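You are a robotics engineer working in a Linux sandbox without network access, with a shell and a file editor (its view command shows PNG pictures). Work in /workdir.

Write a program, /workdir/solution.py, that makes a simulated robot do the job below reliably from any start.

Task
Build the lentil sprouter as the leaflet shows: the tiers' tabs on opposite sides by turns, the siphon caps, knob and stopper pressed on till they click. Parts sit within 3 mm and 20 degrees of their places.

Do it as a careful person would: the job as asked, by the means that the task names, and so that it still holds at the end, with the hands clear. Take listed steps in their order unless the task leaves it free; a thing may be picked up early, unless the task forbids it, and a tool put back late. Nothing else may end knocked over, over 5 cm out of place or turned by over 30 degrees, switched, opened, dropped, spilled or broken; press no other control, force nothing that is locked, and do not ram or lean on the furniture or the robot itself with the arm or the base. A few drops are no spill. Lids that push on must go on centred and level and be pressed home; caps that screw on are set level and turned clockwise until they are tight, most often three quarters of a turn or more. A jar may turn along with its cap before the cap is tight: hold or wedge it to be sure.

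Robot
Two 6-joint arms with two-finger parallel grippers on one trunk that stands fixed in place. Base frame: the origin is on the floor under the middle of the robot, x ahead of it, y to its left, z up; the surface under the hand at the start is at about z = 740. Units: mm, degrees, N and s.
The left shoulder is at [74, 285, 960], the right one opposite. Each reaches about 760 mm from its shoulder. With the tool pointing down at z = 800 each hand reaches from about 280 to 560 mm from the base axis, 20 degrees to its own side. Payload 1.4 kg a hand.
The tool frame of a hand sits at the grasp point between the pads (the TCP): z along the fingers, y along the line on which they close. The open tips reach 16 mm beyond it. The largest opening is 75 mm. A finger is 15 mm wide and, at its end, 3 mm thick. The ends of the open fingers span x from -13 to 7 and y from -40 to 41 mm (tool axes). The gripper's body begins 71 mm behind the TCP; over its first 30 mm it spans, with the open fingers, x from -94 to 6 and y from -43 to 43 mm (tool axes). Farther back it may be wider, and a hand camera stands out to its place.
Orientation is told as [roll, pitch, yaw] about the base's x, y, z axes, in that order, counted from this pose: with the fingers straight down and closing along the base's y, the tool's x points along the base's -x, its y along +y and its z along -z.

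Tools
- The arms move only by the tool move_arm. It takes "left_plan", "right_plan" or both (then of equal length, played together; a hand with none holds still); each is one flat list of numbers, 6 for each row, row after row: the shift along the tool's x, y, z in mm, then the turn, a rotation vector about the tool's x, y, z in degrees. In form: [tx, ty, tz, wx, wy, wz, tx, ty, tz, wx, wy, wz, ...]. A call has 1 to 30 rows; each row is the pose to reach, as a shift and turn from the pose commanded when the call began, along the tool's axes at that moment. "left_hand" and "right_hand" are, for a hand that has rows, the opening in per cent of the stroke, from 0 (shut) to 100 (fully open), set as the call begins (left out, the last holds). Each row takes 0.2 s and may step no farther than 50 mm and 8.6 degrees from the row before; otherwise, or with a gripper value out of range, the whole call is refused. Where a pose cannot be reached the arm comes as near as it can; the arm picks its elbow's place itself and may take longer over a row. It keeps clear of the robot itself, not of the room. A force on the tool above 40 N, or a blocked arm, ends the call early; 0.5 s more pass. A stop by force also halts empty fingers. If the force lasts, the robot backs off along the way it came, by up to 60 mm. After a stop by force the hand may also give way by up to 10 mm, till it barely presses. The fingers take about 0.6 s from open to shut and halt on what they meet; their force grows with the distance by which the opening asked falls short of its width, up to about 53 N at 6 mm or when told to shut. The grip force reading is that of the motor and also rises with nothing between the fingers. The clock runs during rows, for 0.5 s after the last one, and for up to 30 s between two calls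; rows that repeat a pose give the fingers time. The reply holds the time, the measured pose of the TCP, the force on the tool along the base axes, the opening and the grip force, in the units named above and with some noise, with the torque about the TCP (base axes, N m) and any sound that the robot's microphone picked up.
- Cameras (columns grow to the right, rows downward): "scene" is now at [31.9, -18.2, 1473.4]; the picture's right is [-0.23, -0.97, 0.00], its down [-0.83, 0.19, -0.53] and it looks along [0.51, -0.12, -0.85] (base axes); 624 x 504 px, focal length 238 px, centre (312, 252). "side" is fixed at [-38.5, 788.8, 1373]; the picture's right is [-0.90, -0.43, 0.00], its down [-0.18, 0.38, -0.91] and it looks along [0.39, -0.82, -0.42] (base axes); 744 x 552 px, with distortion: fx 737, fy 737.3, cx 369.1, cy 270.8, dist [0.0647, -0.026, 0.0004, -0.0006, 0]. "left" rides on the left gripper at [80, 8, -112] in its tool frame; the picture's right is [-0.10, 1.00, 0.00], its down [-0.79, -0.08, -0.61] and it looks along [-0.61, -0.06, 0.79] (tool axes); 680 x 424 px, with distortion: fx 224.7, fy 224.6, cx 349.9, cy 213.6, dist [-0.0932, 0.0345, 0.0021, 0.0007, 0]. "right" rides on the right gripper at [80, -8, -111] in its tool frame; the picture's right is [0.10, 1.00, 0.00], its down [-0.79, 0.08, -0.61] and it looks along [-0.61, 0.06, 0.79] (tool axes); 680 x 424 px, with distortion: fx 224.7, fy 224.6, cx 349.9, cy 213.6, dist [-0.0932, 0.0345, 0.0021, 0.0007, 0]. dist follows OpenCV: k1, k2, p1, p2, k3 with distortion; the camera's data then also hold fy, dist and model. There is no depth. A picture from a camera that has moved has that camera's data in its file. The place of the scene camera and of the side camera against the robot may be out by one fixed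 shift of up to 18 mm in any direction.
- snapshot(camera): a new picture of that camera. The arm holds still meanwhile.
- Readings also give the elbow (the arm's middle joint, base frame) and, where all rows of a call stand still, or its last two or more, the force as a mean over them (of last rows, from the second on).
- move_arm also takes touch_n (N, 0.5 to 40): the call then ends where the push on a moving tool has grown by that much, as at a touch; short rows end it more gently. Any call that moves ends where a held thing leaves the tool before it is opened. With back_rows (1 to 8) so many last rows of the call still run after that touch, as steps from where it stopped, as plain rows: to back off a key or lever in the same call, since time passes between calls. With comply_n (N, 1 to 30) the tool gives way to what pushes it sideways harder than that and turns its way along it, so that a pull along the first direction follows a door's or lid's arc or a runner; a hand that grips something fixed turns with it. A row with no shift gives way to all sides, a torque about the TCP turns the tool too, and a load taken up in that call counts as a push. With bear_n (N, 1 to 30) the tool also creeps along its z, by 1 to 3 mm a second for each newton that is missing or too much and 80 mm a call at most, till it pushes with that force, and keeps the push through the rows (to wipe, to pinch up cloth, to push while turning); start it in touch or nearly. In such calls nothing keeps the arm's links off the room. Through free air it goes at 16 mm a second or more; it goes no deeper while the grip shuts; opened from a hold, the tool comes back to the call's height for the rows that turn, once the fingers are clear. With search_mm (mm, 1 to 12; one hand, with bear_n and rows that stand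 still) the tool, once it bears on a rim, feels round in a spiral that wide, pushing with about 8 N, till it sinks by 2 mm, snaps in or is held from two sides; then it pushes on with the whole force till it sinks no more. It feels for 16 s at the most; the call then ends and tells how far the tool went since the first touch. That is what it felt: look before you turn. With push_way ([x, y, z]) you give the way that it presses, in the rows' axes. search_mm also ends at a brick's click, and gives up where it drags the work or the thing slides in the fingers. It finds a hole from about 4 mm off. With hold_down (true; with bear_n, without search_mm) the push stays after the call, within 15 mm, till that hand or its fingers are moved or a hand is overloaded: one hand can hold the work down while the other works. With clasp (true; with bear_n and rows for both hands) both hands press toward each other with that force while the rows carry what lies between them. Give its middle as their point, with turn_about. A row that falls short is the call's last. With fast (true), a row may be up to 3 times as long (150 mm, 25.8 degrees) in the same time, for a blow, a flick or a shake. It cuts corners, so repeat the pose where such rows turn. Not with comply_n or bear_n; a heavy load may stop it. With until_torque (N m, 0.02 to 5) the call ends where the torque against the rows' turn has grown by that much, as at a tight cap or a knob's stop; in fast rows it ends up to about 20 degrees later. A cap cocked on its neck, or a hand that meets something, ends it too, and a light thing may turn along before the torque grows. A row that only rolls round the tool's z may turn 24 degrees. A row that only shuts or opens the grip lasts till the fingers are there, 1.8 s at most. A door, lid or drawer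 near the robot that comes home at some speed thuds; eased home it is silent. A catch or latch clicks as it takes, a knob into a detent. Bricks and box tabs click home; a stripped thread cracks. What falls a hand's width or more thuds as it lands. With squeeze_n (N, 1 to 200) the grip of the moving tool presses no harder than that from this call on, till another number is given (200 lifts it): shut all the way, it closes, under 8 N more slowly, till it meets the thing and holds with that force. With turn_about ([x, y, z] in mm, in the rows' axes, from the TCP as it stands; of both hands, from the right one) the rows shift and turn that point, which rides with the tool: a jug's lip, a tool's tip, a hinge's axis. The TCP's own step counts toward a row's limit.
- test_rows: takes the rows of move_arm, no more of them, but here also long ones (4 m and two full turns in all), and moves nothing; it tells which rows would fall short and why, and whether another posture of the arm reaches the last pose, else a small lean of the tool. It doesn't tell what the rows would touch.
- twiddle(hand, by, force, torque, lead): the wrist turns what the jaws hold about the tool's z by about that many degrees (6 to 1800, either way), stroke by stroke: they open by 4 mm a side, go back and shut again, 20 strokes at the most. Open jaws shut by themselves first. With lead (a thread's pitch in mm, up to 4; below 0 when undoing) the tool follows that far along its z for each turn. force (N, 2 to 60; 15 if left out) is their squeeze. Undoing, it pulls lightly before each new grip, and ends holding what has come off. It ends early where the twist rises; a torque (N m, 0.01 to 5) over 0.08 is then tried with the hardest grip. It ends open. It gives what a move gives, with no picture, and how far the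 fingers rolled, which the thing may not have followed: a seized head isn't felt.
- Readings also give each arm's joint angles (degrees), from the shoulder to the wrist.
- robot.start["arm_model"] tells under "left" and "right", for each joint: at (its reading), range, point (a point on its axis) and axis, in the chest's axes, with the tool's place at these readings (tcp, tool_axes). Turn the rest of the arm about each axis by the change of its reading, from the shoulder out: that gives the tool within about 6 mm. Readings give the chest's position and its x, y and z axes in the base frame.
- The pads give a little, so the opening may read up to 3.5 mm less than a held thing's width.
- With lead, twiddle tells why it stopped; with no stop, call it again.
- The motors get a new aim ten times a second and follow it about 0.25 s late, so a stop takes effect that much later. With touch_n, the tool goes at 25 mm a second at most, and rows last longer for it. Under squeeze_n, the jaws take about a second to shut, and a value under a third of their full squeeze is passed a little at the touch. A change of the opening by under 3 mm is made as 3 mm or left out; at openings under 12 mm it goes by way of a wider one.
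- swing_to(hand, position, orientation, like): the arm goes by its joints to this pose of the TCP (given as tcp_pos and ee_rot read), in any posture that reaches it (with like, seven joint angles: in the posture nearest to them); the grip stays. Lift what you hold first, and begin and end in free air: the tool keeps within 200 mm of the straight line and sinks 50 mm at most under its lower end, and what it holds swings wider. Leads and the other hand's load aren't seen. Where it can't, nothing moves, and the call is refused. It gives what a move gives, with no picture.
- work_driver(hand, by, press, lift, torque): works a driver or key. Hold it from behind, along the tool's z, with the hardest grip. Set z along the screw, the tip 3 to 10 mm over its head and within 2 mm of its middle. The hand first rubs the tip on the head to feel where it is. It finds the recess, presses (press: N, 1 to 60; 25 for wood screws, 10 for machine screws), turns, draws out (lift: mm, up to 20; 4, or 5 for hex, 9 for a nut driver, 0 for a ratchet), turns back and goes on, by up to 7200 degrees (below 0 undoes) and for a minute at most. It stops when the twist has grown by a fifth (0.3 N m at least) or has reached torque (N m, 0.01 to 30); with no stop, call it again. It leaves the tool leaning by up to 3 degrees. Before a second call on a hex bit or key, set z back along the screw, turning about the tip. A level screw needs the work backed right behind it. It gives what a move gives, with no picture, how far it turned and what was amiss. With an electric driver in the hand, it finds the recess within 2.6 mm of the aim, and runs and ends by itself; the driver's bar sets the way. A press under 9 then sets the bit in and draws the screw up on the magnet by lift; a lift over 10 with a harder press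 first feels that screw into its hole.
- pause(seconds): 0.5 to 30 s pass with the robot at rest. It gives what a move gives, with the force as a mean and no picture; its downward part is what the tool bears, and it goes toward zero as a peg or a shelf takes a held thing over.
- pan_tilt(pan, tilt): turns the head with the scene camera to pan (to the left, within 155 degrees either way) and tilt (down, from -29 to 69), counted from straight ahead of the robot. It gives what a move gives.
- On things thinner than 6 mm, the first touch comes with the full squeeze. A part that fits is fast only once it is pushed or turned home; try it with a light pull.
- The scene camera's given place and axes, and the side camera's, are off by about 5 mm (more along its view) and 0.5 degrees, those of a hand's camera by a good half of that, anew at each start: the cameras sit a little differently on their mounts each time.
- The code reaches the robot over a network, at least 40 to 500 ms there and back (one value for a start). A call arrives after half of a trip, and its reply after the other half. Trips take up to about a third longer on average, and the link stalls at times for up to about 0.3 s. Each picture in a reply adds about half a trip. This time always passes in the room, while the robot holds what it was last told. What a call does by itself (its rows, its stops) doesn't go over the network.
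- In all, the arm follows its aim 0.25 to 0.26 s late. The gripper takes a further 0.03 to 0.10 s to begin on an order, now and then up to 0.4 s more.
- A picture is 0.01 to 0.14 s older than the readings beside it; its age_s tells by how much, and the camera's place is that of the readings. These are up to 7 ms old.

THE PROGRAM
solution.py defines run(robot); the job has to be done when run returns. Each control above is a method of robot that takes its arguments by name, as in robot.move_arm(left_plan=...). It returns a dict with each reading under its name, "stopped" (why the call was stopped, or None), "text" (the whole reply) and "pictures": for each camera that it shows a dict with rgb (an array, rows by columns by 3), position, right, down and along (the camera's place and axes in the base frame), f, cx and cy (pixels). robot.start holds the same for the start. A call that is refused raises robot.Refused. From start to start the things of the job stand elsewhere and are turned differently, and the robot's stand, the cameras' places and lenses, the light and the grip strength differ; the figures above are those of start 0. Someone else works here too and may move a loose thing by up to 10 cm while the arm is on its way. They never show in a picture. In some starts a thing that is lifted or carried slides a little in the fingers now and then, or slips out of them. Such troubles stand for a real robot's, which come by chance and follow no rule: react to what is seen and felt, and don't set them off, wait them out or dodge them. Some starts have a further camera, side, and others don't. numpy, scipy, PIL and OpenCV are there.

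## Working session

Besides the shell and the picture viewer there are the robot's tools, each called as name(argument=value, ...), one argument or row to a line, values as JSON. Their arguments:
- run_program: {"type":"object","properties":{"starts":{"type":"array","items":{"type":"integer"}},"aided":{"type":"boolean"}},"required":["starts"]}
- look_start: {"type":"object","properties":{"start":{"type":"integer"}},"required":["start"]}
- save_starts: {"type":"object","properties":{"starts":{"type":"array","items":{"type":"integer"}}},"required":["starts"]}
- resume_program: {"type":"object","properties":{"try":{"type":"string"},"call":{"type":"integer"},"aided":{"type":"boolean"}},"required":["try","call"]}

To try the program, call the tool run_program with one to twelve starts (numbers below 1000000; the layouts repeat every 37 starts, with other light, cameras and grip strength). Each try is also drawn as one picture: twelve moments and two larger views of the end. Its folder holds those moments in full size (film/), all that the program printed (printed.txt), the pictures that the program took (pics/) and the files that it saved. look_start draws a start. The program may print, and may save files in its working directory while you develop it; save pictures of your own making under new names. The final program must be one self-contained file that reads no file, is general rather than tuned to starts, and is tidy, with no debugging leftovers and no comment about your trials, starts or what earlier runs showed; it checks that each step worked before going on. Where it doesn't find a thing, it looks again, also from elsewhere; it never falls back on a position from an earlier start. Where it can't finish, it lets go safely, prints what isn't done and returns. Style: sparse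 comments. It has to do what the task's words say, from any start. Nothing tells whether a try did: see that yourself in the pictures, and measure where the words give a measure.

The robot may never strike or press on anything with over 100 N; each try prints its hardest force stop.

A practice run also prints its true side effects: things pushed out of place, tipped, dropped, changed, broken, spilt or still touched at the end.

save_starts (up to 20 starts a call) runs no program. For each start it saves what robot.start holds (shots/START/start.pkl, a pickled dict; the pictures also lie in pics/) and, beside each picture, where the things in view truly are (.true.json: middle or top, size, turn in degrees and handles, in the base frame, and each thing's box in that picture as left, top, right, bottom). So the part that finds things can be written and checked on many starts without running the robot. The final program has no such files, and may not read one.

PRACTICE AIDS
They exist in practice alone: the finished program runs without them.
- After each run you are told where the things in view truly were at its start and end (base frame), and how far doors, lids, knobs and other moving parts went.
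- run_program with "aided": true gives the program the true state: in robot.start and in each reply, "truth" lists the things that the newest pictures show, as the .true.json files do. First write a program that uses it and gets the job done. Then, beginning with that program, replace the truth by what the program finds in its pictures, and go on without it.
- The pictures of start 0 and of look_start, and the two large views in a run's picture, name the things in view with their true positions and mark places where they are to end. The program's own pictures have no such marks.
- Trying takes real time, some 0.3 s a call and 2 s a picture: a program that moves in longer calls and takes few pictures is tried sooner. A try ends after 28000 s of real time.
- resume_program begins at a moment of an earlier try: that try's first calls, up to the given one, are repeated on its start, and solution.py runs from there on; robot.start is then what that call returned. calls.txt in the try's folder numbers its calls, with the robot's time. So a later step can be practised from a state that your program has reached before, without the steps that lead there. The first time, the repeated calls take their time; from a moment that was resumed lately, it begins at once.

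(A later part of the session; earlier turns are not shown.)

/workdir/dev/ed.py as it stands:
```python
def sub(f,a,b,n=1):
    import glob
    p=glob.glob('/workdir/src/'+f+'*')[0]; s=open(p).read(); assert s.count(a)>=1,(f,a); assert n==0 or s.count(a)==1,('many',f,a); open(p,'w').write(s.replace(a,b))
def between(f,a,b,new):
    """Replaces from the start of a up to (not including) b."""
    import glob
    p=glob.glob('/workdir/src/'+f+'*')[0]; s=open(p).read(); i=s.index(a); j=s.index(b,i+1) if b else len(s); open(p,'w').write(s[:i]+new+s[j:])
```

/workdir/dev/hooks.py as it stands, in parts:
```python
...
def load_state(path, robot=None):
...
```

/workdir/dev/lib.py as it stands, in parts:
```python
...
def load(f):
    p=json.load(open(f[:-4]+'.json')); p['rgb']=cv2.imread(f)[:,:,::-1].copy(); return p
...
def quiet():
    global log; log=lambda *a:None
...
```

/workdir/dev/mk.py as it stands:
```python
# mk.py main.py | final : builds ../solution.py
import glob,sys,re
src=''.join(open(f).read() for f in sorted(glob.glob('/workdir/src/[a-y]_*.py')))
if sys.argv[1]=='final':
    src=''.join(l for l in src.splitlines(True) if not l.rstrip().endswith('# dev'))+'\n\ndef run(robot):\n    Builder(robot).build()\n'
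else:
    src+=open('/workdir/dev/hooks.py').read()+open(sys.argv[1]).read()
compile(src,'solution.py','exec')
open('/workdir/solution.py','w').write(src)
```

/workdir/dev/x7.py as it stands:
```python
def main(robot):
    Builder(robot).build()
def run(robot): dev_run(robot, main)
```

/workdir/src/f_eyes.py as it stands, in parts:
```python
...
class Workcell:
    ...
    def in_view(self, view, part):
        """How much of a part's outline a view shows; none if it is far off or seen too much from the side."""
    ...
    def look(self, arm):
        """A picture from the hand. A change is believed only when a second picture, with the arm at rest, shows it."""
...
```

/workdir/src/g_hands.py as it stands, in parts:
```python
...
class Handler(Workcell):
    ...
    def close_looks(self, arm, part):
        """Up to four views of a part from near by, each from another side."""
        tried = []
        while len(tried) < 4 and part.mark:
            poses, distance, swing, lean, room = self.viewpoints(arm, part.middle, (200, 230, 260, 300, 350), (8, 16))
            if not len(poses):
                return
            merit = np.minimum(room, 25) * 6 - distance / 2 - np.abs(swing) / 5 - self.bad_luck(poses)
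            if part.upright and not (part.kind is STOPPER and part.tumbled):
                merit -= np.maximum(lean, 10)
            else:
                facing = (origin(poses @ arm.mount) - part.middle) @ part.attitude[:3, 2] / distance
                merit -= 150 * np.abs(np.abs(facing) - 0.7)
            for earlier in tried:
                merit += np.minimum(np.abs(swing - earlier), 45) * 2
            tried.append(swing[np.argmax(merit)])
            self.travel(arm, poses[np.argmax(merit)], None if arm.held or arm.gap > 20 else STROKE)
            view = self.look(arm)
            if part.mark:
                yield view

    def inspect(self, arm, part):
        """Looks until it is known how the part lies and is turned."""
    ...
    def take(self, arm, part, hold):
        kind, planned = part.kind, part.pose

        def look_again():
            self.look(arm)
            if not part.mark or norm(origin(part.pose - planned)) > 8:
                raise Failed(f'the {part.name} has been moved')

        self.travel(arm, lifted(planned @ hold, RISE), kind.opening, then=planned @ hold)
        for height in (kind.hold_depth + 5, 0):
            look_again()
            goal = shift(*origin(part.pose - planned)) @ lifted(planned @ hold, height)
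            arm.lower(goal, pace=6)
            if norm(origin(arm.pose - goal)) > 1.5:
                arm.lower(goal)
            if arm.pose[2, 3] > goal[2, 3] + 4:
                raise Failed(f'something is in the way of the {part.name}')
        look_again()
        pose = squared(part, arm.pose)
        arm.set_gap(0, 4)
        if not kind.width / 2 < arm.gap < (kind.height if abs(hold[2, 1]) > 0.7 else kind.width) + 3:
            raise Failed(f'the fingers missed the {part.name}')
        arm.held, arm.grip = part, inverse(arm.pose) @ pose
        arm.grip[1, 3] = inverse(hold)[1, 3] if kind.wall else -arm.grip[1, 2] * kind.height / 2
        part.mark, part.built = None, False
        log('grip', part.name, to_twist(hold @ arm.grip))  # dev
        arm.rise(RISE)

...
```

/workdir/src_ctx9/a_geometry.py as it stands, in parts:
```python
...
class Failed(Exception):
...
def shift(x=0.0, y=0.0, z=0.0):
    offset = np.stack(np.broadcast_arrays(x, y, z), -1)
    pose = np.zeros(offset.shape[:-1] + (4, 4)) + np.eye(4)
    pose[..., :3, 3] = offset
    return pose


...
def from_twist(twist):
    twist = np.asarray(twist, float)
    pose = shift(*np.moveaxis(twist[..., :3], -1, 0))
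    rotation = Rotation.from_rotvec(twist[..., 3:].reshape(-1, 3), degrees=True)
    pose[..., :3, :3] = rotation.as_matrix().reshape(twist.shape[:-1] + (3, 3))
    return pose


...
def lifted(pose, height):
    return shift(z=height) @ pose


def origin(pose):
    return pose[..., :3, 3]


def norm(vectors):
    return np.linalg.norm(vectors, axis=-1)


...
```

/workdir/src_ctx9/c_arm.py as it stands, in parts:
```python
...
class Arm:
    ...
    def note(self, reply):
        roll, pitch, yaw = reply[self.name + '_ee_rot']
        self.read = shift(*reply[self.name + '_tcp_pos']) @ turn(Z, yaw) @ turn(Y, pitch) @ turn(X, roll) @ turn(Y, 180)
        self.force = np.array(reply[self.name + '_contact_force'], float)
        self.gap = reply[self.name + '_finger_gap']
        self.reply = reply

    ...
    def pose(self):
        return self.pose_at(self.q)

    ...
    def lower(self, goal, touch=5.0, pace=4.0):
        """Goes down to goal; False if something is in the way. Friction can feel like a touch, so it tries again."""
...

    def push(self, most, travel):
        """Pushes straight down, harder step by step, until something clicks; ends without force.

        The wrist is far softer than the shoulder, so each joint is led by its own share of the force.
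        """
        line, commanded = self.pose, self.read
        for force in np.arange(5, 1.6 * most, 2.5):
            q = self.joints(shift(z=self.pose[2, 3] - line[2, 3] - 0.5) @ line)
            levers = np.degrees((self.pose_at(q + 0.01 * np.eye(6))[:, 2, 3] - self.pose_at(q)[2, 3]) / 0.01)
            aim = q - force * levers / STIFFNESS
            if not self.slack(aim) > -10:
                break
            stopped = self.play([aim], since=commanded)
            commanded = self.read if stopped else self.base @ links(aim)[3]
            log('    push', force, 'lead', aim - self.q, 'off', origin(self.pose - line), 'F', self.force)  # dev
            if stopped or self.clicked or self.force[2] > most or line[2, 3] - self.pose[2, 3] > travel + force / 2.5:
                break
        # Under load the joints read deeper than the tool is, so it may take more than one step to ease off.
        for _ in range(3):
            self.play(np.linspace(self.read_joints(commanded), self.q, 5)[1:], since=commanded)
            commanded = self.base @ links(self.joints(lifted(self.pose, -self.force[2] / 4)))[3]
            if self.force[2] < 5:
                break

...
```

```bash
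cd /workdir/dev; cat > t10.py <<'E'
exec(open('/workdir/dev/lib.py').read())
quiet()
d=sys.argv[1]
c=load_state(glob.glob(d+'/state*done11.pkl')[0]); arm=c.main
st,calls=pickle.load(open(d+'/calls.pkl','rb'))
cmd=None
for k,(n,kw,r) in enumerate(calls[:int(sys.argv[3])]):
    b=arm.read
    if n=='move_arm':
        arm.note(r)
        if arm.name+'_plan' in kw and k>=int(sys.argv[2]):
            row=np.array(kw[arm.name+'_plan'][-6:]); print(k+1,r['time_s'],n,'asked',origin(b@from_twist(row))-origin(b),'moved',origin(arm.read-b),'F',arm.force)
    elif n=='snapshot' and k>=int(sys.argv[2]) and arm.name in r['pictures']:
        print(k+1,r.get('time_s'),n,'since',np.array(r['pictures'][arm.name]['position'])-origin(arm.read@arm.mount))
E
python t10.py /workdir/runs/046_start110 30 62
```

```text
31 58.6 move_arm asked [  9.91  34.2  -20.7 ] moved [ 13.4  32.6 -20.7] F [ 2.4 -1.  -0.1]
32 None snapshot since [-0.15  0.24  0.53]
33 60.0 move_arm asked [ -3.57   0.68 -14.12] moved [ -6.3   1.7 -18.8] F [ 0.6  0.1 -0.2]
34 61.0 move_arm asked [ 2.73 -1.02  4.68] moved [ 5.8 -1.4  9.7] F [-1.9  0.8 -0.2]
35 62.3 move_arm asked [0. 0. 0.] moved [-3.   1.4 -4.7] F [ 2.7 -1.5 -0.2]
36 63.9 move_arm asked [-0.18  0.34 40.02] moved [ 1.3 -0.7 43.1] F [-0.4  1.   0.3]
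38 67.5 move_arm asked [-10.17 -36.61  -7.68] moved [-12.1 -35.6 -11.3] F [ 2.2 -1.6 -0.9]
39 None snapshot since [-0.11 -0.24  0.57]
41 70.7 move_arm asked [-4.73 33.43 20.63] moved [-3.1 33.9 24.1] F [ 0.   0.  -0.8]
42 None snapshot since [-0.22 -0.35  0.45]
44 74.2 move_arm asked [ 22.12 -97.99 -39.81] moved [  24.1 -100.7  -38.6] F [-2.4  1.3 -0.5]
45 None snapshot since [ 0.23 -0.09  0.56]
46 75.6 move_arm asked [ -1.15   1.77 -15.02] moved [ -5.2   3.7 -18.8] F [ 3.1 -1.1 -0.9]
47 76.6 move_arm asked [ 4.05 -1.93  3.78] moved [ 7.1 -2.5  9. ] F [-2.5  2.3  0.7]
48 78.0 move_arm asked [0. 0. 0.] moved [-0.6  0.4 -1.1] F [ 0.8 -0.5  0.7]
49 79.2 move_arm asked [-0.08  0.29 24.  ] moved [-1.4  1.  21.3] F [ 2.6 -1.2 -1.1]
51 81.1 move_arm asked [-17.91  63.65   8.32] moved [-21.3  63.5   5.5] F [ 2.8 -1.2  0.2]
52 None snapshot since [ 0.34 -0.04  0.5 ]
54 85.4 move_arm asked [ 11.27  36.29 -18.33] moved [ 15.3  34.8 -12.8] F [-2.7  1.6 -0.4]
55 None snapshot since [-0.05  0.21  0.55]
56 87.0 move_arm asked [ -4.71   0.73 -20.86] moved [ -3.6   0.8 -21.1] F [-1.9  1.5  0.8]
57 None snapshot since [ 0.07 -0.21  0.46]
58 88.8 move_arm asked [ -1.28  -0.74 -24.82] moved [ -5.    1.1 -28.1] F [-0.3  1.   0.2]
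59 89.8 move_arm asked [ 3.72 -1.84  3.28] moved [ 5.9 -3.9  6.2] F [-2.7  0.5 -0.2]
60 None snapshot since [-0.02  0.31  0.54]
62 None snapshot since [0.08 0.21 0.54]
```

```bash
cd /workdir/dev; cat > e5.py <<'E'
from ed import *
sub('g_',"""            self.look(arm)
            if not part.mark or norm(origin(part.pose - planned)) > 8:
                raise Failed(f'the {part.name} has been moved')
""","""            view = self.look(arm)
            missing = not part.mark or (kind.big and part.seen is not view and self.in_view(view, part) > 0.7)
            if missing or norm(origin(part.pose - planned)) > 8:
                raise Failed(f'the {part.name} is not where it was')
""")
sub('g_',"""            goal = shift(*origin(part.pose - planned)) @ lifted(planned @ hold, height)
            arm.lower(goal, pace=6)
            if norm(origin(arm.pose - goal)) > 1.5:
                arm.lower(goal)
            if arm.pose[2, 3] > goal[2, 3] + 4:
""","""            if not arm.approach(shift(*origin(part.pose - planned)) @ lifted(planned @ hold, height)):
""")
sub('c_',"""    def push(self, most, travel):""","""    def approach(self, goal):
        \"\"\"Goes down to goal and makes up for what it misses, in part at last, as a stretched arm overshoots.\"\"\"
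        free = self.lower(goal, pace=6)
        for share, slack in ((1, 1.5), (0.4, 3.5), (0.4, 3.5)):
            miss = origin(self.pose - goal)
            if norm(miss) > slack and (free or share == 1):
                free = self.lower(shift(*(1 - share) * miss) @ goal)
        return self.pose[2, 3] < goal[2, 3] + (7 if free else 4)

    def push(self, most, travel):""")
E
python e5.py; python mk.py x7.py; python unused.py | tail -1; awk '$1>=17 && $1<=24 || $1>=60 && $1<=68' /workdir/runs/046_start112/out.txt | grep -E "sight yellow|play|TROUB|MOVED|choose|find y|look" | cut -c1-200
```

```text
undefined set()
 17   31.7     sight yellow tier  d 275 shown 0.85
 17   31.7   look left 1 wobble [-0.1  -0.16 -0.15  0.05 -0.01 -0.02] miss [ 0.07 -0.06  0.13]
 19   37.4   play left 19 {'left_hand': 100.0} -> [429.31 263.73 912.33] err [-1.52 -1.07 -0.97  0.5  -0.01  0.58] F [-0.4 -0.6  0.8] gap 74.9 None None []
 20   37.4   look left 4 wobble [ 0.12 -0.25 -0.35  0.03 -0.03 -0.1 ] miss [-0.03 -0.04 -0.2  -6.1  -0.51 10.63 -0.05  0.31 -0.27 -1.08 -0.3   0.78]
 22   41.5   play left 11 {'left_hand': 100.0} -> [415.44 107.65 906.81] err [-2.24 -1.58 -1.72  0.57 -0.7   0.1 ] F [-1.3  0.  -0.3] gap 74.9 None None []
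 23   41.5     sight yellow tier  d 341 shown 1.00
 23   41.5   look left 3 wobble [ 0.02  1.13  0.37 -0.31  0.01 -0.07] miss [-0.33 -0.42 -0.89  0.39 -0.12  0.3   1.71  0.24 -1.83]
 23   41.5   look left 1 wobble [ 0.14 -0.16 -0.35  0.05  0.08 -0.01] miss [ 0.34 -0.1   0.58]
 23   41.5   look left 4 wobble [ 0.03 -0.6  -1.5   0.24 -0.04  0.2 ] miss [ 0.23  0.49 -0.07 -0.52 -0.36  2.67 -1.64  0.57 -1.03  0.64  0.35 -0.22]
 23   41.5   look left 2 wobble [ 0.52  0.62  0.59 -0.16  0.07  0.05] miss [-0.52  0.14 -0.88  0.02 -0.24 -0.03]
 23   41.5     sight yellow tier  d 275 shown 0.85 q 0.81 [-16.15  -7.64  -1.93]
 23   41.5     MOVED [('yellow tier', array([-16.15,  -7.64,  -1.93]))] GONE [] of 3
 23   41.5   look left 3 wobble [ 0.31  0.16  0.11  0.01  0.04 -0.02] miss [-0.99  0.17 -2.26 -0.17 -0.35  0.43 -0.02  0.01 -0.06]
 23   41.5   look left 4 wobble [-0.38 -0.45 -0.54  0.08 -0.07 -0.06] miss [ 0.39  0.17 -0.74 -3.88 -0.55  6.99 -0.02  0.19 -0.1  -1.96 -0.38  1.36]
 23   41.5     sight yellow tier  d 341 shown 1.00 q 0.82 [-2.27 -1.93  1.6 ]
 23   41.5   look left 4 wobble [ 0.34  1.06  1.01 -0.31  0.02 -0.12] miss [-0.31 -0.49 -1.92 -0.39  0.2  -0.38 -0.77  0.14 -1.16  0.51 -0.23 -0.64]
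 23   41.5   look left 1 wobble [ 0.51 -0.22 -0.29  0.07  0.15 -0.  ] miss [-0.25  0.1  -0.21]
 23   41.5   look left 3 wobble [ 0.19 -0.84 -1.29  0.2  -0.06  0.08] miss [-0.17  0.15 -0.08 -0.5  -0.3   2.15  0.51  0.41 -0.18]
 23   41.5   look left 2 wobble [ 0.54  0.62  0.43 -0.17  0.09  0.07] miss [-0.44 -0.01 -0.72 -0.12  0.09 -0.28]
 23   41.5     sight yellow tier  d 280 shown 0.88 q 0.82 [-0.52  0.19 -0.85]
 23   41.5   look left 3 wobble [ 0.22  0.31  0.05 -0.02  0.03 -0.05] miss [-0.9   0.12 -2.16 -0.12 -0.37  0.39 -0.15  0.15 -0.21]
 23   41.5   look left 4 wobble [-0.56 -0.47 -0.5   0.11 -0.09 -0.02] miss [ 0.55  0.28 -0.86 -3.45 -0.45  6.28 -0.    0.05  0.04 -2.1  -0.42  1.42]
 23   41.5     sight yellow tier  d 340 shown 1.00 q 0.84 [-1.96 -1.57  0.31]
 23   41.5   look left 4 wobble [ 0.26  1.19  0.73 -0.29  0.04 -0.1 ] miss [-0.17 -0.39 -2.37 -0.22  0.04 -0.15 -0.95  0.16 -1.39  1.   -0.21 -1.1 ]
 23   41.5   look left 6 wobble [ 0.55 -0.19 -0.3   0.06  0.16  0.  ] miss [-0.51  0.2  -0.6   1.68  0.37 17.8   0.15 -0.65  1.44  2.11 -3.81  5.42 -0.06 -0.04  0.18  0.84  3.42 -5.78]
 23   41.5   look left 4 wobble [ 0.13 -0.85 -1.32  0.2  -0.05  0.09] miss [-0.23  0.16 -0.15 -0.5  -0.3   2.15  0.63  0.49 -0.29 -2.06 -2.58  7.4 ]
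 23   41.5   look left 5 wobble [ 0.72  0.74  0.65 -0.16  0.11  0.02] miss [-0.2  -0.02 -0.53 -0.1   0.08 -0.23  3.74  6.04 20.08 -1.63 -0.15 16.39 -0.85 -1.79  6.33]
 23   41.5     sight yellow tier  d 280 shown 0.88 q 0.80 [-0.55  0.25 -0.69]
 23   41.5   look left 5 wobble [ 0.18  0.31  0.18 -0.02  0.04 -0.04] miss [-0.78  0.04 -1.89 -0.09 -0.34  0.35 -0.12  0.13 -0.2  -0.14 -0.69  6.31 -1.97  1.   10.51]
 23   41.5   look left 7 wobble [-0.63 -0.17 -0.7   0.15 -0.07 -0.03] miss [  0.35   0.4   -1.11  -3.5   -0.47   6.41  -0.18   0.33  -0.48  -2.03  -0.3    1.31 -10.16  -3.66  13.2   -4.25  -3.98   5.0
 23   41.5     sight yellow tier  d 340 shown 1.00 q 0.84 [-2.14 -1.86  0.6 ]
 23   41.5   look left 9 wobble [ 0.17  1.21  0.76 -0.32  0.03 -0.08] miss [-0.53 -0.39 -2.34 -0.49  0.12 -0.42 -1.16  0.16 -1.42  0.85 -0.13 -0.97 -5.32 -0.09 13.97 -0.17 -1.33  3.04  1.41 -1.9   6.5
 60  114.5   look left 5 wobble [ 0.25 -1.01 -1.16  0.27  0.02  0.08] miss [-0.01 -0.2   0.35  1.13 -0.02 -1.48 -6.14 -2.72 13.71 -0.89 -0.68  1.8   1.16  1.02 -0.88]
 62  119.0   play left 12 {} -> [375.91 151.01 848.55] err [-0.58 -0.81  0.42 -0.1   0.35  0.05] F [ 1.  -1.3 -0.4] gap 24.1 None None []
 63  119.0     MOVED [] GONE ['siphon cap', 'siphon cap', 'siphon cap', 'stopper'] of 0
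 65  121.3   look left 6 wobble [ 1.49 -0.87 -0.87  0.18  0.22  0.02] miss [-0.63  0.91 -0.87 -6.5  -2.48 17.18 -1.99 -0.74  3.03 -0.81 -1.2   3.2  -1.1  -0.74  1.38  0.9   1.03 -1.15]
 67  126.0   play left 13 {} -> [378.17 141.59 849.03] err [-0.04  0.59 -1.35  0.7   0.08 -0.17] F [-0.7  1.7  0. ] gap 24.1 None None []
 68  126.0     sight yellow tier  d 254 shown 0.55 q 0.94 [-0.1  -3.04  1.58]
 68  126.0   look left 6 wobble [ 0.39  0.21  0.75  0.    0.13 -0.13] miss [-0.04  1.   -2.02 -0.63  0.45 -1.03 -0.33  0.27 -0.82 -3.65 -1.61  3.86 -0.62 -1.11  1.51 -0.06 -2.49  4.21]
 68  126.0 choose left siphon cap 75 merit 232 of 457, cost -11 lean 48 [-41.16  27.27 136.68 -13.46  47.71 -57.19] [-45.46  31.17 131.44   8.59  60.79  96.13]
```

run_program(
  starts=[109,111,113,114,115,116,117,118,119,121,124,147],
)

```text
start 109: the program ran to its end; ended at 702 s after 506 calls; force stops 0; side effects: none; picture: runs/047_start109/film.png
truly, at the start (base frame, mm): sprouter catch bowl middle [648.0, -192.0, 765.0], turned -102.0 degrees; green sprouting tier middle [682.0, -360.0, 761.0], turned -9.0 degrees; yellow sprouting tier middle [496.0, 26.0, 761.0], turned 45.0 degrees; orange sprouting tier middle [677.0, -17.0, 761.0], turned 11.0 degrees; sprouter lid middle [499.0, -420.0, 752.0], turned -58.0 degrees; siphon cap middle [561.0, -76.0, 749.0], turned -52.0 degrees; siphon cap middle [500.0, -121.0, 751.0], turned -113.0 degrees; siphon cap middle [537.0, -143.0, 749.0], turned 60.0 degrees; wooden lid knob middle [447.0, -158.0, 754.0], turned 30.0 degrees; filler stopper middle [552.0, -328.0, 752.0], turned -123.0 degrees; vent cap middle [449.0, 188.0, 748.0], turned -89.0 degrees; stuffer crosshead middle [543.0, 250.0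, 751.0], turned -85.0 degrees; wing nut middle [452.0, 328.0, 750.0], turned -59.0 degrees
truly, at the end (base frame, mm): sprouter catch bowl middle [648.0, -192.0, 765.0], turned -102.0 degrees; green sprouting tier middle [648.0, -203.0, 805.0], turned -91.0 degrees; yellow sprouting tier middle [648.0, -184.0, 841.0], turned 88.0 degrees; orange sprouting tier middle [647.0, -205.0, 877.0], turned -92.0 degrees; sprouter lid middle [648.0, -196.0, 904.0], turned -93.0 degrees; siphon cap middle [648.0, -170.0, 841.0], turned -135.0 degrees; siphon cap middle [647.0, -219.0, 877.0], turned -79.0 degrees; siphon cap middle [647.0, -217.0, 805.0], turned -72.0 degrees; wooden lid knob middle [648.0, -196.0, 916.0], turned 135.0 degrees; filler stopper middle [646.0, -231.0, 915.0], turned -38.0 degrees; wing nut middle [451.0, 413.0, 750.0], turned -119.0 degrees; wing nut middle [452.0, 328.0, 750.0], turned -59.0 degrees; stuffing nozzle middle [480.0, 514.0, 751.0], turned -89.0 degrees
Trouble: the green tier is not where it was.
The sprouter is built.
calls 506 time 702.0 cpu 89

start 111: the program ran to its end; ended at 622 s after 428 calls; force stops 0; side effects: none; picture: runs/047_start111/film.png
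truly, at the start (base frame, mm): sprouter catch bowl middle [579.0, -189.0, 765.0], turned -89.0 degrees; green sprouting tier middle [611.0, -360.0, 761.0], turned -9.0 degrees; yellow sprouting tier middle [421.0, 60.0, 761.0], turned 37.0 degrees; orange sprouting tier middle [596.0, -20.0, 761.0], turned 43.0 degrees; sprouter lid middle [411.0, -418.0, 752.0], turned 179.0 degrees; siphon cap middle [459.0, -108.0, 749.0], turned -150.0 degrees; siphon cap middle [442.0, -198.0, 751.0], turned -67.0 degrees; siphon cap middle [413.0, -152.0, 749.0], turned 29.0 degrees; wooden lid knob middle [353.0, -78.0, 754.0], turned -6.0 degrees; filler stopper middle [425.0, -259.0, 752.0], turned 23.0 degrees; vent cap middle [378.0, 188.0, 748.0], turned -89.0 degrees; stuffer crosshead middle [472.0, 250.0, 751.0], turned -85.0 degrees; wing nut middle [381.0, 328.0, 750.0], turned -59.0 degrees; hand wheel middle [568.0, 186.0, 752.0], turned -89.0 degrees; wing nut middle [380.0, 413.0, 750.0], turned -119.0 degrees; stuffer piston middle [612.0, 282.0, 822.0], turned -149.0 degrees
truly, at the end (base frame, mm): sprouter catch bowl middle [521.0, -233.0, 765.0], turned -90.0 degrees; green sprouting tier middle [521.0, -245.0, 805.0], turned -90.0 degrees; yellow sprouting tier middle [522.0, -225.0, 841.0], turned 90.0 degrees; orange sprouting tier middle [522.0, -244.0, 877.0], turned -91.0 degrees; sprouter lid middle [522.0, -235.0, 904.0], turned -92.0 degrees; siphon cap middle [522.0, -258.0, 877.0], turned -92.0 degrees; siphon cap middle [521.0, -259.0, 805.0], turned -115.0 degrees; siphon cap middle [522.0, -211.0, 841.0], turned -79.0 degrees; wooden lid knob middle [522.0, -235.0, 916.0], turned 93.0 degrees; filler stopper middle [521.0, -270.0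, 915.0], turned 42.0 degrees; wing nut middle [380.0, 413.0, 750.0], turned -119.0 degrees; wing nut middle [381.0, 328.0, 750.0], turned -59.0 degrees; stuffing nozzle middle [410.0, 514.0, 751.0], turned -89.0 degrees; vent cap middle [378.0, 188.0, 748.0], turned -89.0 degrees
The sprouter is built.
calls 428 time 622.2 cpu 89

start 113: the program ran to its end; ended at 1756 s after 1091 calls; force stops 0; side effects: none; picture: runs/047_start113/film.png
truly, at the start (base frame, mm): sprouter catch bowl middle [649.0, -189.0, 765.0], turned -89.0 degrees; green sprouting tier middle [682.0, -360.0, 761.0], turned -9.0 degrees; yellow sprouting tier middle [497.0, 58.0, 761.0], turned 58.0 degrees; orange sprouting tier middle [675.0, -11.0, 761.0], turned 6.0 degrees; sprouter lid middle [507.0, -381.0, 752.0], turned -69.0 degrees; siphon cap middle [463.0, -172.0, 749.0], turned -164.0 degrees; siphon cap middle [582.0, -272.0, 751.0], turned -109.0 degrees; siphon cap middle [453.0, -244.0, 749.0], turned -149.0 degrees; wooden lid knob middle [400.0, -151.0, 754.0], turned -168.0 degrees; filler stopper middle [428.0, -279.0, 752.0], turned 11.0 degrees; vent cap middle [449.0, 188.0, 748.0], turned -89.0 degrees; stuffer crosshead middle [543.0, 250.0, 751.0], turned -85.0 degrees; wing nut middle [452.0, 328.0, 750.0], turned -59.0 degrees
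truly, at the end (base frame, mm): sprouter catch bowl middle [489.0, -83.0, 765.0], turned -87.0 degrees; green sprouting tier middle [489.0, -93.0, 805.0], turned -92.0 degrees; yellow sprouting tier middle [488.0, -72.0, 841.0], turned 88.0 degrees; orange sprouting tier middle [740.0, 62.0, 761.0], turned 7.0 degrees; sprouter lid middle [507.0, -381.0, 752.0], turned -69.0 degrees; siphon cap middle [488.0, -107.0, 805.0], turned 91.0 degrees; siphon cap middle [582.0, -272.0, 751.0], turned -109.0 degrees; siphon cap middle [489.0, -58.0, 841.0], turned -79.0 degrees; wooden lid knob middle [400.0, -151.0, 754.0], turned -168.0 degrees; filler stopper middle [428.0, -279.0, 752.0], turned 11.0 degrees; wing nut middle [451.0, 413.0, 750.0], turned -119.0 degrees; wing nut middle [452.0, 328.0, 750.0], turned -59.0 degrees; stuffing nozzle middle [480.0, 514.0, 751.0], turned -89.0 degrees
Trouble: the orange tier is not to be found.
Trouble: the orange tier is not to be found.
Trouble: the orange tier is not to be found.
Trouble: a pose is out of reach.
Trouble: the orange tier is not to be found.
Trouble: the orange tier is not to be found.
Not done: stacking the orange tier, pressing a cap into the orange tier, putting the lid on, pressing the knob on, pressing the stopper on.
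calls 1091 time 1755.4 cpu 272

start 114: the program ran to its end; ended at 802 s after 414 calls; force stops 0; side effects: none; picture: runs/047_start114/film.png
truly, at the start (base frame, mm): sprouter catch bowl middle [508.0, -189.0, 765.0], turned -89.0 degrees; green sprouting tier middle [540.0, -360.0, 761.0], turned -9.0 degrees; yellow sprouting tier middle [367.0, 39.0, 761.0], turned 49.0 degrees; orange sprouting tier middle [533.0, -13.0, 761.0], turned 29.0 degrees; sprouter lid middle [366.0, -381.0, 752.0], turned -69.0 degrees; siphon cap middle [368.0, -132.0, 749.0], turned -97.0 degrees; siphon cap middle [341.0, -223.0, 749.0], turned -52.0 degrees; siphon cap middle [436.0, -291.0, 751.0], turned -102.0 degrees; wooden lid knob middle [287.0, -79.0, 754.0], turned 59.0 degrees; filler stopper middle [285.0, -168.0, 752.0], turned 62.0 degrees; vent cap middle [307.0, 188.0, 748.0], turned -89.0 degrees; stuffer crosshead middle [402.0, 250.0, 751.0], turned -85.0 degrees; hand wheel middle [497.0, 186.0, 752.0], turned -89.0 degrees; wing nut middle [310.0, 328.0, 750.0], turned -59.0 degrees; stuffer piston middle [541.0, 282.0, 822.0], turned -149.0 degrees
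truly, at the end (base frame, mm): sprouter catch bowl middle [508.0, -189.0, 765.0], turned -89.0 degrees; green sprouting tier middle [508.0, -199.0, 805.0], turned -93.0 degrees; yellow sprouting tier middle [510.0, -180.0, 841.0], turned 89.0 degrees; orange sprouting tier middle [508.0, -200.0, 877.0], turned -90.0 degrees; sprouter lid middle [509.0, -189.0, 904.0], turned -90.0 degrees; siphon cap middle [508.0, -213.0, 805.0], turned 169.0 degrees; siphon cap middle [508.0, -214.0, 877.0], turned -148.0 degrees; siphon cap middle [510.0, -166.0, 841.0], turned -82.0 degrees; wooden lid knob middle [509.0, -189.0, 916.0], turned 39.0 degrees; filler stopper middle [509.0, -224.0, 915.0], turned 41.0 degrees; wing nut middle [309.0, 413.0, 750.0], turned -119.0 degrees; stuffing nozzle middle [339.0, 514.0, 751.0], turned -89.0 degrees; wing nut middle [310.0, 328.0, 750.0], turned -59.0 degrees; vent cap middle [307.0, 188.0, 748.0], turned -89.0 degrees; piston seal middle [401.0, 640.0, 745.0], turned -89.0 degrees; stuffer crosshead middle [402.0, 250.0, 751.0], turned -85.0 degrees
The sprouter is built.
calls 414 time 801.7 cpu 109

start 115: the program ran to its end; ended at 691 s after 474 calls; force stops 0; side effects: none; picture: runs/047_start115/film.png
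truly, at the start (base frame, mm): sprouter catch bowl middle [614.0, -224.0, 765.0], turned -89.0 degrees; green sprouting tier middle [646.0, -395.0, 761.0], turned -9.0 degrees; yellow sprouting tier middle [459.0, 24.0, 761.0], turned 89.0 degrees; orange sprouting tier middle [647.0, -47.0, 761.0], turned 22.0 degrees; sprouter lid middle [471.0, -405.0, 752.0], turned -57.0 degrees; siphon cap middle [521.0, -154.0, 751.0], turned -52.0 degrees; siphon cap middle [451.0, -275.0, 751.0], turned -95.0 degrees; siphon cap middle [545.0, -317.0, 749.0], turned 149.0 degrees; wooden lid knob middle [394.0, -347.0, 754.0], turned -128.0 degrees; filler stopper middle [421.0, -235.0, 752.0], turned -110.0 degrees; vent cap middle [413.0, 153.0, 748.0], turned -89.0 degrees; stuffer crosshead middle [508.0, 214.0, 751.0], turned -85.0 degrees; wing nut middle [416.0, 293.0, 750.0], turned -59.0 degrees; hand wheel middle [603.0, 151.0, 752.0], turned -89.0 degrees
truly, at the end (base frame, mm): sprouter catch bowl middle [614.0, -224.0, 765.0], turned -89.0 degrees; green sprouting tier middle [613.0, -235.0, 805.0], turned -92.0 degrees; yellow sprouting tier middle [614.0, -214.0, 841.0], turned 86.0 degrees; orange sprouting tier middle [613.0, -234.0, 877.0], turned -92.0 degrees; sprouter lid middle [614.0, -224.0, 904.0], turned -95.0 degrees; siphon cap middle [615.0, -200.0, 841.0], turned -75.0 degrees; siphon cap middle [613.0, -248.0, 877.0], turned -39.0 degrees; siphon cap middle [613.0, -249.0, 805.0], turned 161.0 degrees; wooden lid knob middle [614.0, -224.0, 916.0], turned 7.0 degrees; filler stopper middle [612.0, -259.0, 915.0], turned -33.0 degrees; wing nut middle [415.0, 378.0, 750.0], turned -119.0 degrees; stuffing nozzle middle [445.0, 478.0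, 751.0], turned -89.0 degrees; wing nut middle [416.0, 293.0, 750.0], turned -59.0 degrees
The sprouter is built.
calls 474 time 691.1 cpu 94

start 116: the program ran to its end; ended at 649 s after 383 calls; force stops 0; side effects: none; picture: runs/047_start116/film.png
truly, at the start (base frame, mm): sprouter catch bowl middle [508.0, -189.0, 765.0], turned -89.0 degrees; green sprouting tier middle [540.0, -360.0, 761.0], turned -9.0 degrees; yellow sprouting tier middle [322.0, 30.0, 761.0], turned -65.0 degrees; orange sprouting tier middle [535.0, -17.0, 761.0], turned 11.0 degrees; sprouter lid middle [366.0, -381.0, 752.0], turned -69.0 degrees; siphon cap middle [387.0, -86.0, 749.0], turned 9.0 degrees; siphon cap middle [322.0, -203.0, 749.0], turned 152.0 degrees; siphon cap middle [361.0, -145.0, 751.0], turned -108.0 degrees; wooden lid knob middle [297.0, -242.0, 754.0], turned -26.0 degrees; filler stopper middle [282.0, -133.0, 752.0], turned -68.0 degrees; vent cap middle [307.0, 188.0, 748.0], turned -89.0 degrees; hand wheel middle [497.0, 186.0, 752.0], turned -89.0 degrees; stuffer crosshead middle [402.0, 250.0, 751.0], turned -85.0 degrees; wing nut middle [310.0, 328.0, 750.0], turned -59.0 degrees
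truly, at the end (base frame, mm): sprouter catch bowl middle [508.0, -189.0, 765.0], turned -89.0 degrees; green sprouting tier middle [509.0, -199.0, 805.0], turned -89.0 degrees; yellow sprouting tier middle [508.0, -179.0, 841.0], turned 91.0 degrees; orange sprouting tier middle [509.0, -199.0, 877.0], turned -87.0 degrees; sprouter lid middle [510.0, -189.0, 904.0], turned -87.0 degrees; siphon cap middle [509.0, -213.0, 805.0], turned 104.0 degrees; siphon cap middle [508.0, -165.0, 841.0], turned -132.0 degrees; siphon cap middle [510.0, -213.0, 877.0], turned 35.0 degrees; wooden lid knob middle [510.0, -189.0, 916.0], turned 108.0 degrees; filler stopper middle [511.0, -224.0, 915.0], turned -87.0 degrees; wing nut middle [309.0, 413.0, 750.0], turned -119.0 degrees; stuffing nozzle middle [339.0, 514.0, 751.0], turned -89.0 degrees; wing nut middle [310.0, 328.0, 750.0], turned -59.0 degrees; vent cap middle [307.0, 188.0, 748.0], turned -89.0 degrees; piston seal middle [401.0, 640.0, 745.0], turned -89.0 degrees; stuffer crosshead middle [402.0, 250.0, 751.0], turned -85.0 degrees
The sprouter is built.
calls 383 time 649.1 cpu 82

start 117: the program ran to its end; ended at 603 s after 384 calls; force stops 0; side effects: none; picture: runs/047_start117/film.png
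truly, at the start (base frame, mm): sprouter catch bowl middle [579.0, -189.0, 765.0], turned -89.0 degrees; green sprouting tier middle [611.0, -360.0, 761.0], turned -9.0 degrees; yellow sprouting tier middle [430.0, 4.0, 761.0], turned 59.0 degrees; orange sprouting tier middle [606.0, -17.0, 761.0], turned 11.0 degrees; sprouter lid middle [425.0, -395.0, 752.0], turned -48.0 degrees; siphon cap middle [451.0, -260.0, 749.0], turned -44.0 degrees; siphon cap middle [500.0, -112.0, 751.0], turned -78.0 degrees; siphon cap middle [510.0, -303.0, 749.0], turned 45.0 degrees; wooden lid knob middle [353.0, -241.0, 754.0], turned 76.0 degrees; filler stopper middle [378.0, -126.0, 752.0], turned -161.0 degrees; wing nut middle [380.0, 413.0, 750.0], turned -119.0 degrees; wing nut middle [381.0, 328.0, 750.0], turned -59.0 degrees; stuffing nozzle middle [410.0, 514.0, 751.0], turned -89.0 degrees; vent cap middle [378.0, 188.0, 748.0], turned -89.0 degrees; stuffer crosshead middle [472.0, 250.0, 751.0], turned -85.0 degrees; stuffer stand middle [570.0, 441.0, 824.0], turned -89.0 degrees
truly, at the end (base frame, mm): sprouter catch bowl middle [579.0, -189.0, 765.0], turned -89.0 degrees; green sprouting tier middle [579.0, -199.0, 805.0], turned -92.0 degrees; yellow sprouting tier middle [579.0, -179.0, 841.0], turned 87.0 degrees; orange sprouting tier middle [579.0, -198.0, 877.0], turned -91.0 degrees; sprouter lid middle [580.0, -188.0, 904.0], turned -92.0 degrees; siphon cap middle [580.0, -165.0, 841.0], turned 9.0 degrees; siphon cap middle [578.0, -212.0, 877.0], turned -79.0 degrees; siphon cap middle [578.0, -213.0, 805.0], turned -10.0 degrees; wooden lid knob middle [580.0, -188.0, 916.0], turned -156.0 degrees; filler stopper middle [578.0, -223.0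, 915.0], turned -54.0 degrees; wing nut middle [380.0, 413.0, 750.0], turned -119.0 degrees; wing nut middle [381.0, 328.0, 750.0], turned -59.0 degrees; stuffing nozzle middle [410.0, 514.0, 751.0], turned -89.0 degrees
The sprouter is built.
calls 384 time 603.4 cpu 84

start 118: the program ran to its end; ended at 668 s after 388 calls; force stops 0; side effects: none; picture: runs/047_start118/film.png
truly, at the start (base frame, mm): sprouter catch bowl middle [543.0, 176.0, 765.0], turned -44.0 degrees; green sprouting tier middle [686.0, 61.0, 761.0], turned 10.0 degrees; yellow sprouting tier middle [294.0, 239.0, 761.0], turned 101.0 degrees; orange sprouting tier middle [440.0, 317.0, 761.0], turned 56.0 degrees; sprouter lid middle [592.0, -120.0, 752.0], turned -26.0 degrees; siphon cap middle [394.0, 118.0, 749.0], turned -26.0 degrees; siphon cap middle [446.0, 77.0, 751.0], turned -37.0 degrees; siphon cap middle [565.0, 62.0, 749.0], turned 52.0 degrees; wooden lid knob middle [363.0, 66.0, 754.0], turned -16.0 degrees; filler stopper middle [488.0, 29.0, 752.0], turned -84.0 degrees; hand wheel middle [270.0, 433.0, 752.0], turned -44.0 degrees; stuffer crosshead middle [157.0, 410.0, 751.0], turned -40.0 degrees; stuffer piston middle [234.0, 532.0, 822.0], turned -104.0 degrees
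truly, at the end (base frame, mm): sprouter catch bowl middle [543.0, 176.0, 765.0], turned -44.0 degrees; green sprouting tier middle [551.0, 169.0, 805.0], turned -39.0 degrees; yellow sprouting tier middle [536.0, 182.0, 841.0], turned 137.0 degrees; orange sprouting tier middle [550.0, 169.0, 877.0], turned -44.0 degrees; sprouter lid middle [543.0, 176.0, 904.0], turned -44.0 degrees; siphon cap middle [526.0, 192.0, 841.0], turned -83.0 degrees; siphon cap middle [560.0, 159.0, 877.0], turned 7.0 degrees; siphon cap middle [562.0, 160.0, 805.0], turned -18.0 degrees; wooden lid knob middle [543.0, 176.0, 916.0], turned 70.0 degrees; filler stopper middle [568.0, 152.0, 915.0], turned -39.0 degrees; stuffer crosshead middle [157.0, 410.0, 751.0], turned -40.0 degrees; hand wheel middle [270.0, 433.0, 752.0], turned -44.0 degrees; stuffer piston middle [234.0, 532.0, 822.0], turned -104.0 degrees
The sprouter is built.
calls 388 time 667.8 cpu 71

start 119: the program ran to its end; ended at 777 s after 465 calls; force stops 0; side effects: none; picture: runs/047_start119/film.png
truly, at the start (base frame, mm): sprouter catch bowl middle [570.0, -209.0, 765.0], turned -118.0 degrees; green sprouting tier middle [546.0, -402.0, 761.0], turned -20.0 degrees; yellow sprouting tier middle [373.0, -39.0, 761.0], turned -136.0 degrees; orange sprouting tier middle [593.0, -6.0, 761.0], turned 48.0 degrees; sprouter lid middle [345.0, -451.0, 752.0], turned -25.0 degrees; siphon cap middle [404.0, -144.0, 749.0], turned -137.0 degrees; siphon cap middle [350.0, -221.0, 749.0], turned -144.0 degrees; siphon cap middle [443.0, -187.0, 749.0], turned 112.0 degrees; wooden lid knob middle [332.0, -139.0, 754.0], turned 114.0 degrees; filler stopper middle [341.0,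 -286.0, 752.0], turned 150.0 degrees; vent cap middle [343.0, 153.0, 748.0], turned -89.0 degrees; stuffer crosshead middle [437.0, 214.0, 751.0], turned -85.0 degrees; hand wheel middle [533.0, 151.0, 752.0], turned -89.0 degrees; wing nut middle [346.0, 293.0, 750.0], turned -59.0 degrees; stuffer piston middle [576.0, 246.0, 822.0], turned -149.0 degrees
truly, at the end (base frame, mm): sprouter catch bowl middle [570.0, -209.0, 765.0], turned -118.0 degrees; green sprouting tier middle [570.0, -220.0, 805.0], turned -89.0 degrees; yellow sprouting tier middle [570.0, -201.0, 841.0], turned 91.0 degrees; orange sprouting tier middle [570.0, -221.0, 877.0], turned -86.0 degrees; sprouter lid middle [570.0, -211.0, 904.0], turned -89.0 degrees; siphon cap middle [570.0, -187.0, 841.0], turned -158.0 degrees; siphon cap middle [571.0, -235.0, 877.0], turned 172.0 degrees; siphon cap middle [570.0, -234.0, 805.0], turned -110.0 degrees; wooden lid knob middle [570.0, -211.0, 916.0], turned -145.0 degrees; filler stopper middle [571.0, -246.0, 915.0], turned -88.0 degrees; wing nut middle [345.0, 378.0, 750.0], turned -119.0 degrees; stuffing nozzle middle [374.0, 478.0, 751.0], turned -89.0 degrees; wing nut middle [346.0, 293.0, 750.0], turned -59.0 degrees; piston seal middle [436.0, 604.0, 745.0], turned -89.0 degrees; vent cap middle [343.0, 153.0, 748.0], turned -89.0 degrees
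The sprouter is built.
calls 465 time 776.6 cpu 101

start 121: the program ran to its end; ended at 656 s after 396 calls; force stops 0; side effects: none; picture: runs/047_start121/film.png
truly, at the start (base frame, mm): sprouter catch bowl middle [508.0, -189.0, 765.0], turned -89.0 degrees; green sprouting tier middle [540.0, -360.0, 761.0], turned -9.0 degrees; yellow sprouting tier middle [373.0, 36.0, 761.0], turned 41.0 degrees; orange sprouting tier middle [535.0, -17.0, 761.0], turned 11.0 degrees; sprouter lid middle [328.0, -393.0, 752.0], turned -152.0 degrees; siphon cap middle [348.0, -115.0, 749.0], turned -3.0 degrees; siphon cap middle [360.0, -194.0, 751.0], turned -66.0 degrees; siphon cap middle [429.0, -278.0, 749.0], turned -156.0 degrees; wooden lid knob middle [292.0, -126.0, 754.0], turned 167.0 degrees; filler stopper middle [282.0, -216.0, 752.0], turned -149.0 degrees; vent cap middle [307.0, 188.0, 748.0], turned -89.0 degrees; stuffer crosshead middle [402.0, 250.0, 751.0], turned -85.0 degrees; hand wheel middle [497.0, 186.0, 752.0], turned -89.0 degrees; wing nut middle [310.0, 328.0, 750.0], turned -59.0 degrees; stuffer piston middle [541.0, 282.0, 822.0], turned -149.0 degrees
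truly, at the end (base frame, mm): sprouter catch bowl middle [508.0, -189.0, 765.0], turned -89.0 degrees; green sprouting tier middle [509.0, -199.0, 805.0], turned -89.0 degrees; yellow sprouting tier middle [508.0, -179.0, 841.0], turned 91.0 degrees; orange sprouting tier middle [507.0, -199.0, 877.0], turned -89.0 degrees; sprouter lid middle [508.0, -189.0, 904.0], turned -89.0 degrees; siphon cap middle [508.0, -165.0, 841.0], turned -64.0 degrees; siphon cap middle [507.0, -213.0, 877.0], turned -75.0 degrees; siphon cap middle [510.0, -213.0, 805.0], turned 51.0 degrees; wooden lid knob middle [508.0, -189.0, 916.0], turned 158.0 degrees; filler stopper middle [509.0, -224.0, 915.0], turned -18.0 degrees; wing nut middle [309.0, 413.0, 750.0], turned -119.0 degrees; wing nut middle [310.0, 328.0, 750.0], turned -59.0 degrees; stuffing nozzle middle [339.0, 514.0, 751.0], turned -89.0 degrees; vent cap middle [307.0, 188.0, 748.0], turned -89.0 degrees; stuffer crosshead middle [402.0, 250.0, 751.0], turned -85.0 degrees; piston seal middle [401.0, 640.0, 745.0], turned -89.0 degrees
The sprouter is built.
calls 396 time 656.3 cpu 99

start 124: the program ran to its end; ended at 649 s after 427 calls; force stops 0; side effects: none; picture: runs/047_start124/film.png
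truly, at the start (base frame, mm): sprouter catch bowl middle [543.0, 176.0, 765.0], turned -44.0 degrees; green sprouting tier middle [687.0, 77.0, 761.0], turned 36.0 degrees; yellow sprouting tier middle [278.0, 247.0, 761.0], turned 115.0 degrees; orange sprouting tier middle [439.0, 300.0, 761.0], turned 87.0 degrees; sprouter lid middle [578.0, -61.0, 752.0], turned -24.0 degrees; siphon cap middle [395.0, 142.0, 749.0], turned 33.0 degrees; siphon cap middle [487.0, 74.0, 751.0], turned -39.0 degrees; siphon cap middle [567.0, 48.0, 749.0], turned -147.0 degrees; wooden lid knob middle [387.0, 10.0, 754.0], turned -121.0 degrees; filler stopper middle [341.0, 97.0, 752.0], turned 21.0 degrees; hand wheel middle [270.0, 433.0, 752.0], turned -44.0 degrees; stuffer crosshead middle [157.0, 410.0, 751.0], turned -40.0 degrees; stuffer piston middle [234.0, 532.0, 822.0], turned -104.0 degrees; leaflet middle [716.0, 354.0, 873.0], turned -44.0 degrees
truly, at the end (base frame, mm): sprouter catch bowl middle [543.0, 176.0, 765.0], turned -44.0 degrees; green sprouting tier middle [550.0, 168.0, 805.0], turned -46.0 degrees; yellow sprouting tier middle [537.0, 183.0, 841.0], turned 133.0 degrees; orange sprouting tier middle [550.0, 169.0, 877.0], turned -48.0 degrees; sprouter lid middle [544.0, 177.0, 904.0], turned -47.0 degrees; siphon cap middle [527.0, 194.0, 841.0], turned -26.0 degrees; siphon cap middle [560.0, 159.0, 877.0], turned -38.0 degrees; siphon cap middle [560.0, 158.0, 805.0], turned 164.0 degrees; wooden lid knob middle [544.0, 177.0, 916.0], turned 1.0 degrees; filler stopper middle [567.0, 152.0, 915.0], turned 132.0 degrees; stuffer crosshead middle [157.0, 410.0, 751.0], turned -40.0 degrees; hand wheel middle [270.0, 433.0, 752.0], turned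 -44.0 degrees; stuffer piston middle [234.0, 532.0, 822.0], turned -104.0 degrees
The sprouter is built.
calls 427 time 649.3 cpu 96

start 147: the program ran to its end; ended at 654 s after 429 calls; force stops 0; side effects: none; picture: runs/047_start147/film.png
truly, at the start (base frame, mm): sprouter catch bowl middle [538.0, 161.0, 765.0], turned -20.0 degrees; green sprouting tier middle [687.0, 77.0, 761.0], turned 36.0 degrees; yellow sprouting tier middle [279.0, 231.0, 761.0], turned 107.0 degrees; orange sprouting tier middle [444.0, 313.0, 761.0], turned 72.0 degrees; sprouter lid middle [577.0, -61.0, 752.0], turned -20.0 degrees; siphon cap middle [411.0, 170.0, 749.0], turned 8.0 degrees; siphon cap middle [423.0, 50.0, 749.0], turned 73.0 degrees; siphon cap middle [559.0, 38.0, 749.0], turned -68.0 degrees; wooden lid knob middle [366.0, 71.0, 754.0], turned 167.0 degrees; filler stopper middle [497.0, 48.0, 752.0], turned 112.0 degrees; hand wheel middle [270.0, 433.0, 752.0], turned -44.0 degrees; stuffer crosshead middle [157.0, 410.0, 751.0], turned -40.0 degrees; stuffer piston middle [234.0, 532.0, 822.0], turned -104.0 degrees; leaflet middle [716.0, 354.0, 873.0], turned -44.0 degrees
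truly, at the end (base frame, mm): sprouter catch bowl middle [538.0, 161.0, 765.0], turned -19.0 degrees; green sprouting tier middle [546.0, 154.0, 805.0], turned -42.0 degrees; yellow sprouting tier middle [532.0, 167.0, 841.0], turned 137.0 degrees; orange sprouting tier middle [547.0, 154.0, 877.0], turned -46.0 degrees; sprouter lid middle [540.0, 161.0, 904.0], turned -46.0 degrees; siphon cap middle [521.0, 177.0, 841.0], turned -71.0 degrees; siphon cap middle [556.0, 144.0, 877.0], turned 177.0 degrees; siphon cap middle [557.0, 144.0, 805.0], turned 97.0 degrees; wooden lid knob middle [540.0, 161.0, 916.0], turned -90.0 degrees; filler stopper middle [565.0, 136.0, 915.0], turned 127.0 degrees; stuffer crosshead middle [157.0, 410.0, 751.0], turned -40.0 degrees; hand wheel middle [270.0, 433.0, 752.0], turned -44.0 degrees; stuffer piston middle [234.0, 532.0, 822.0], turned -104.0 degrees
Trouble: the lid is not where it was.
The sprouter is built.
calls 429 time 653.8 cpu 88
```

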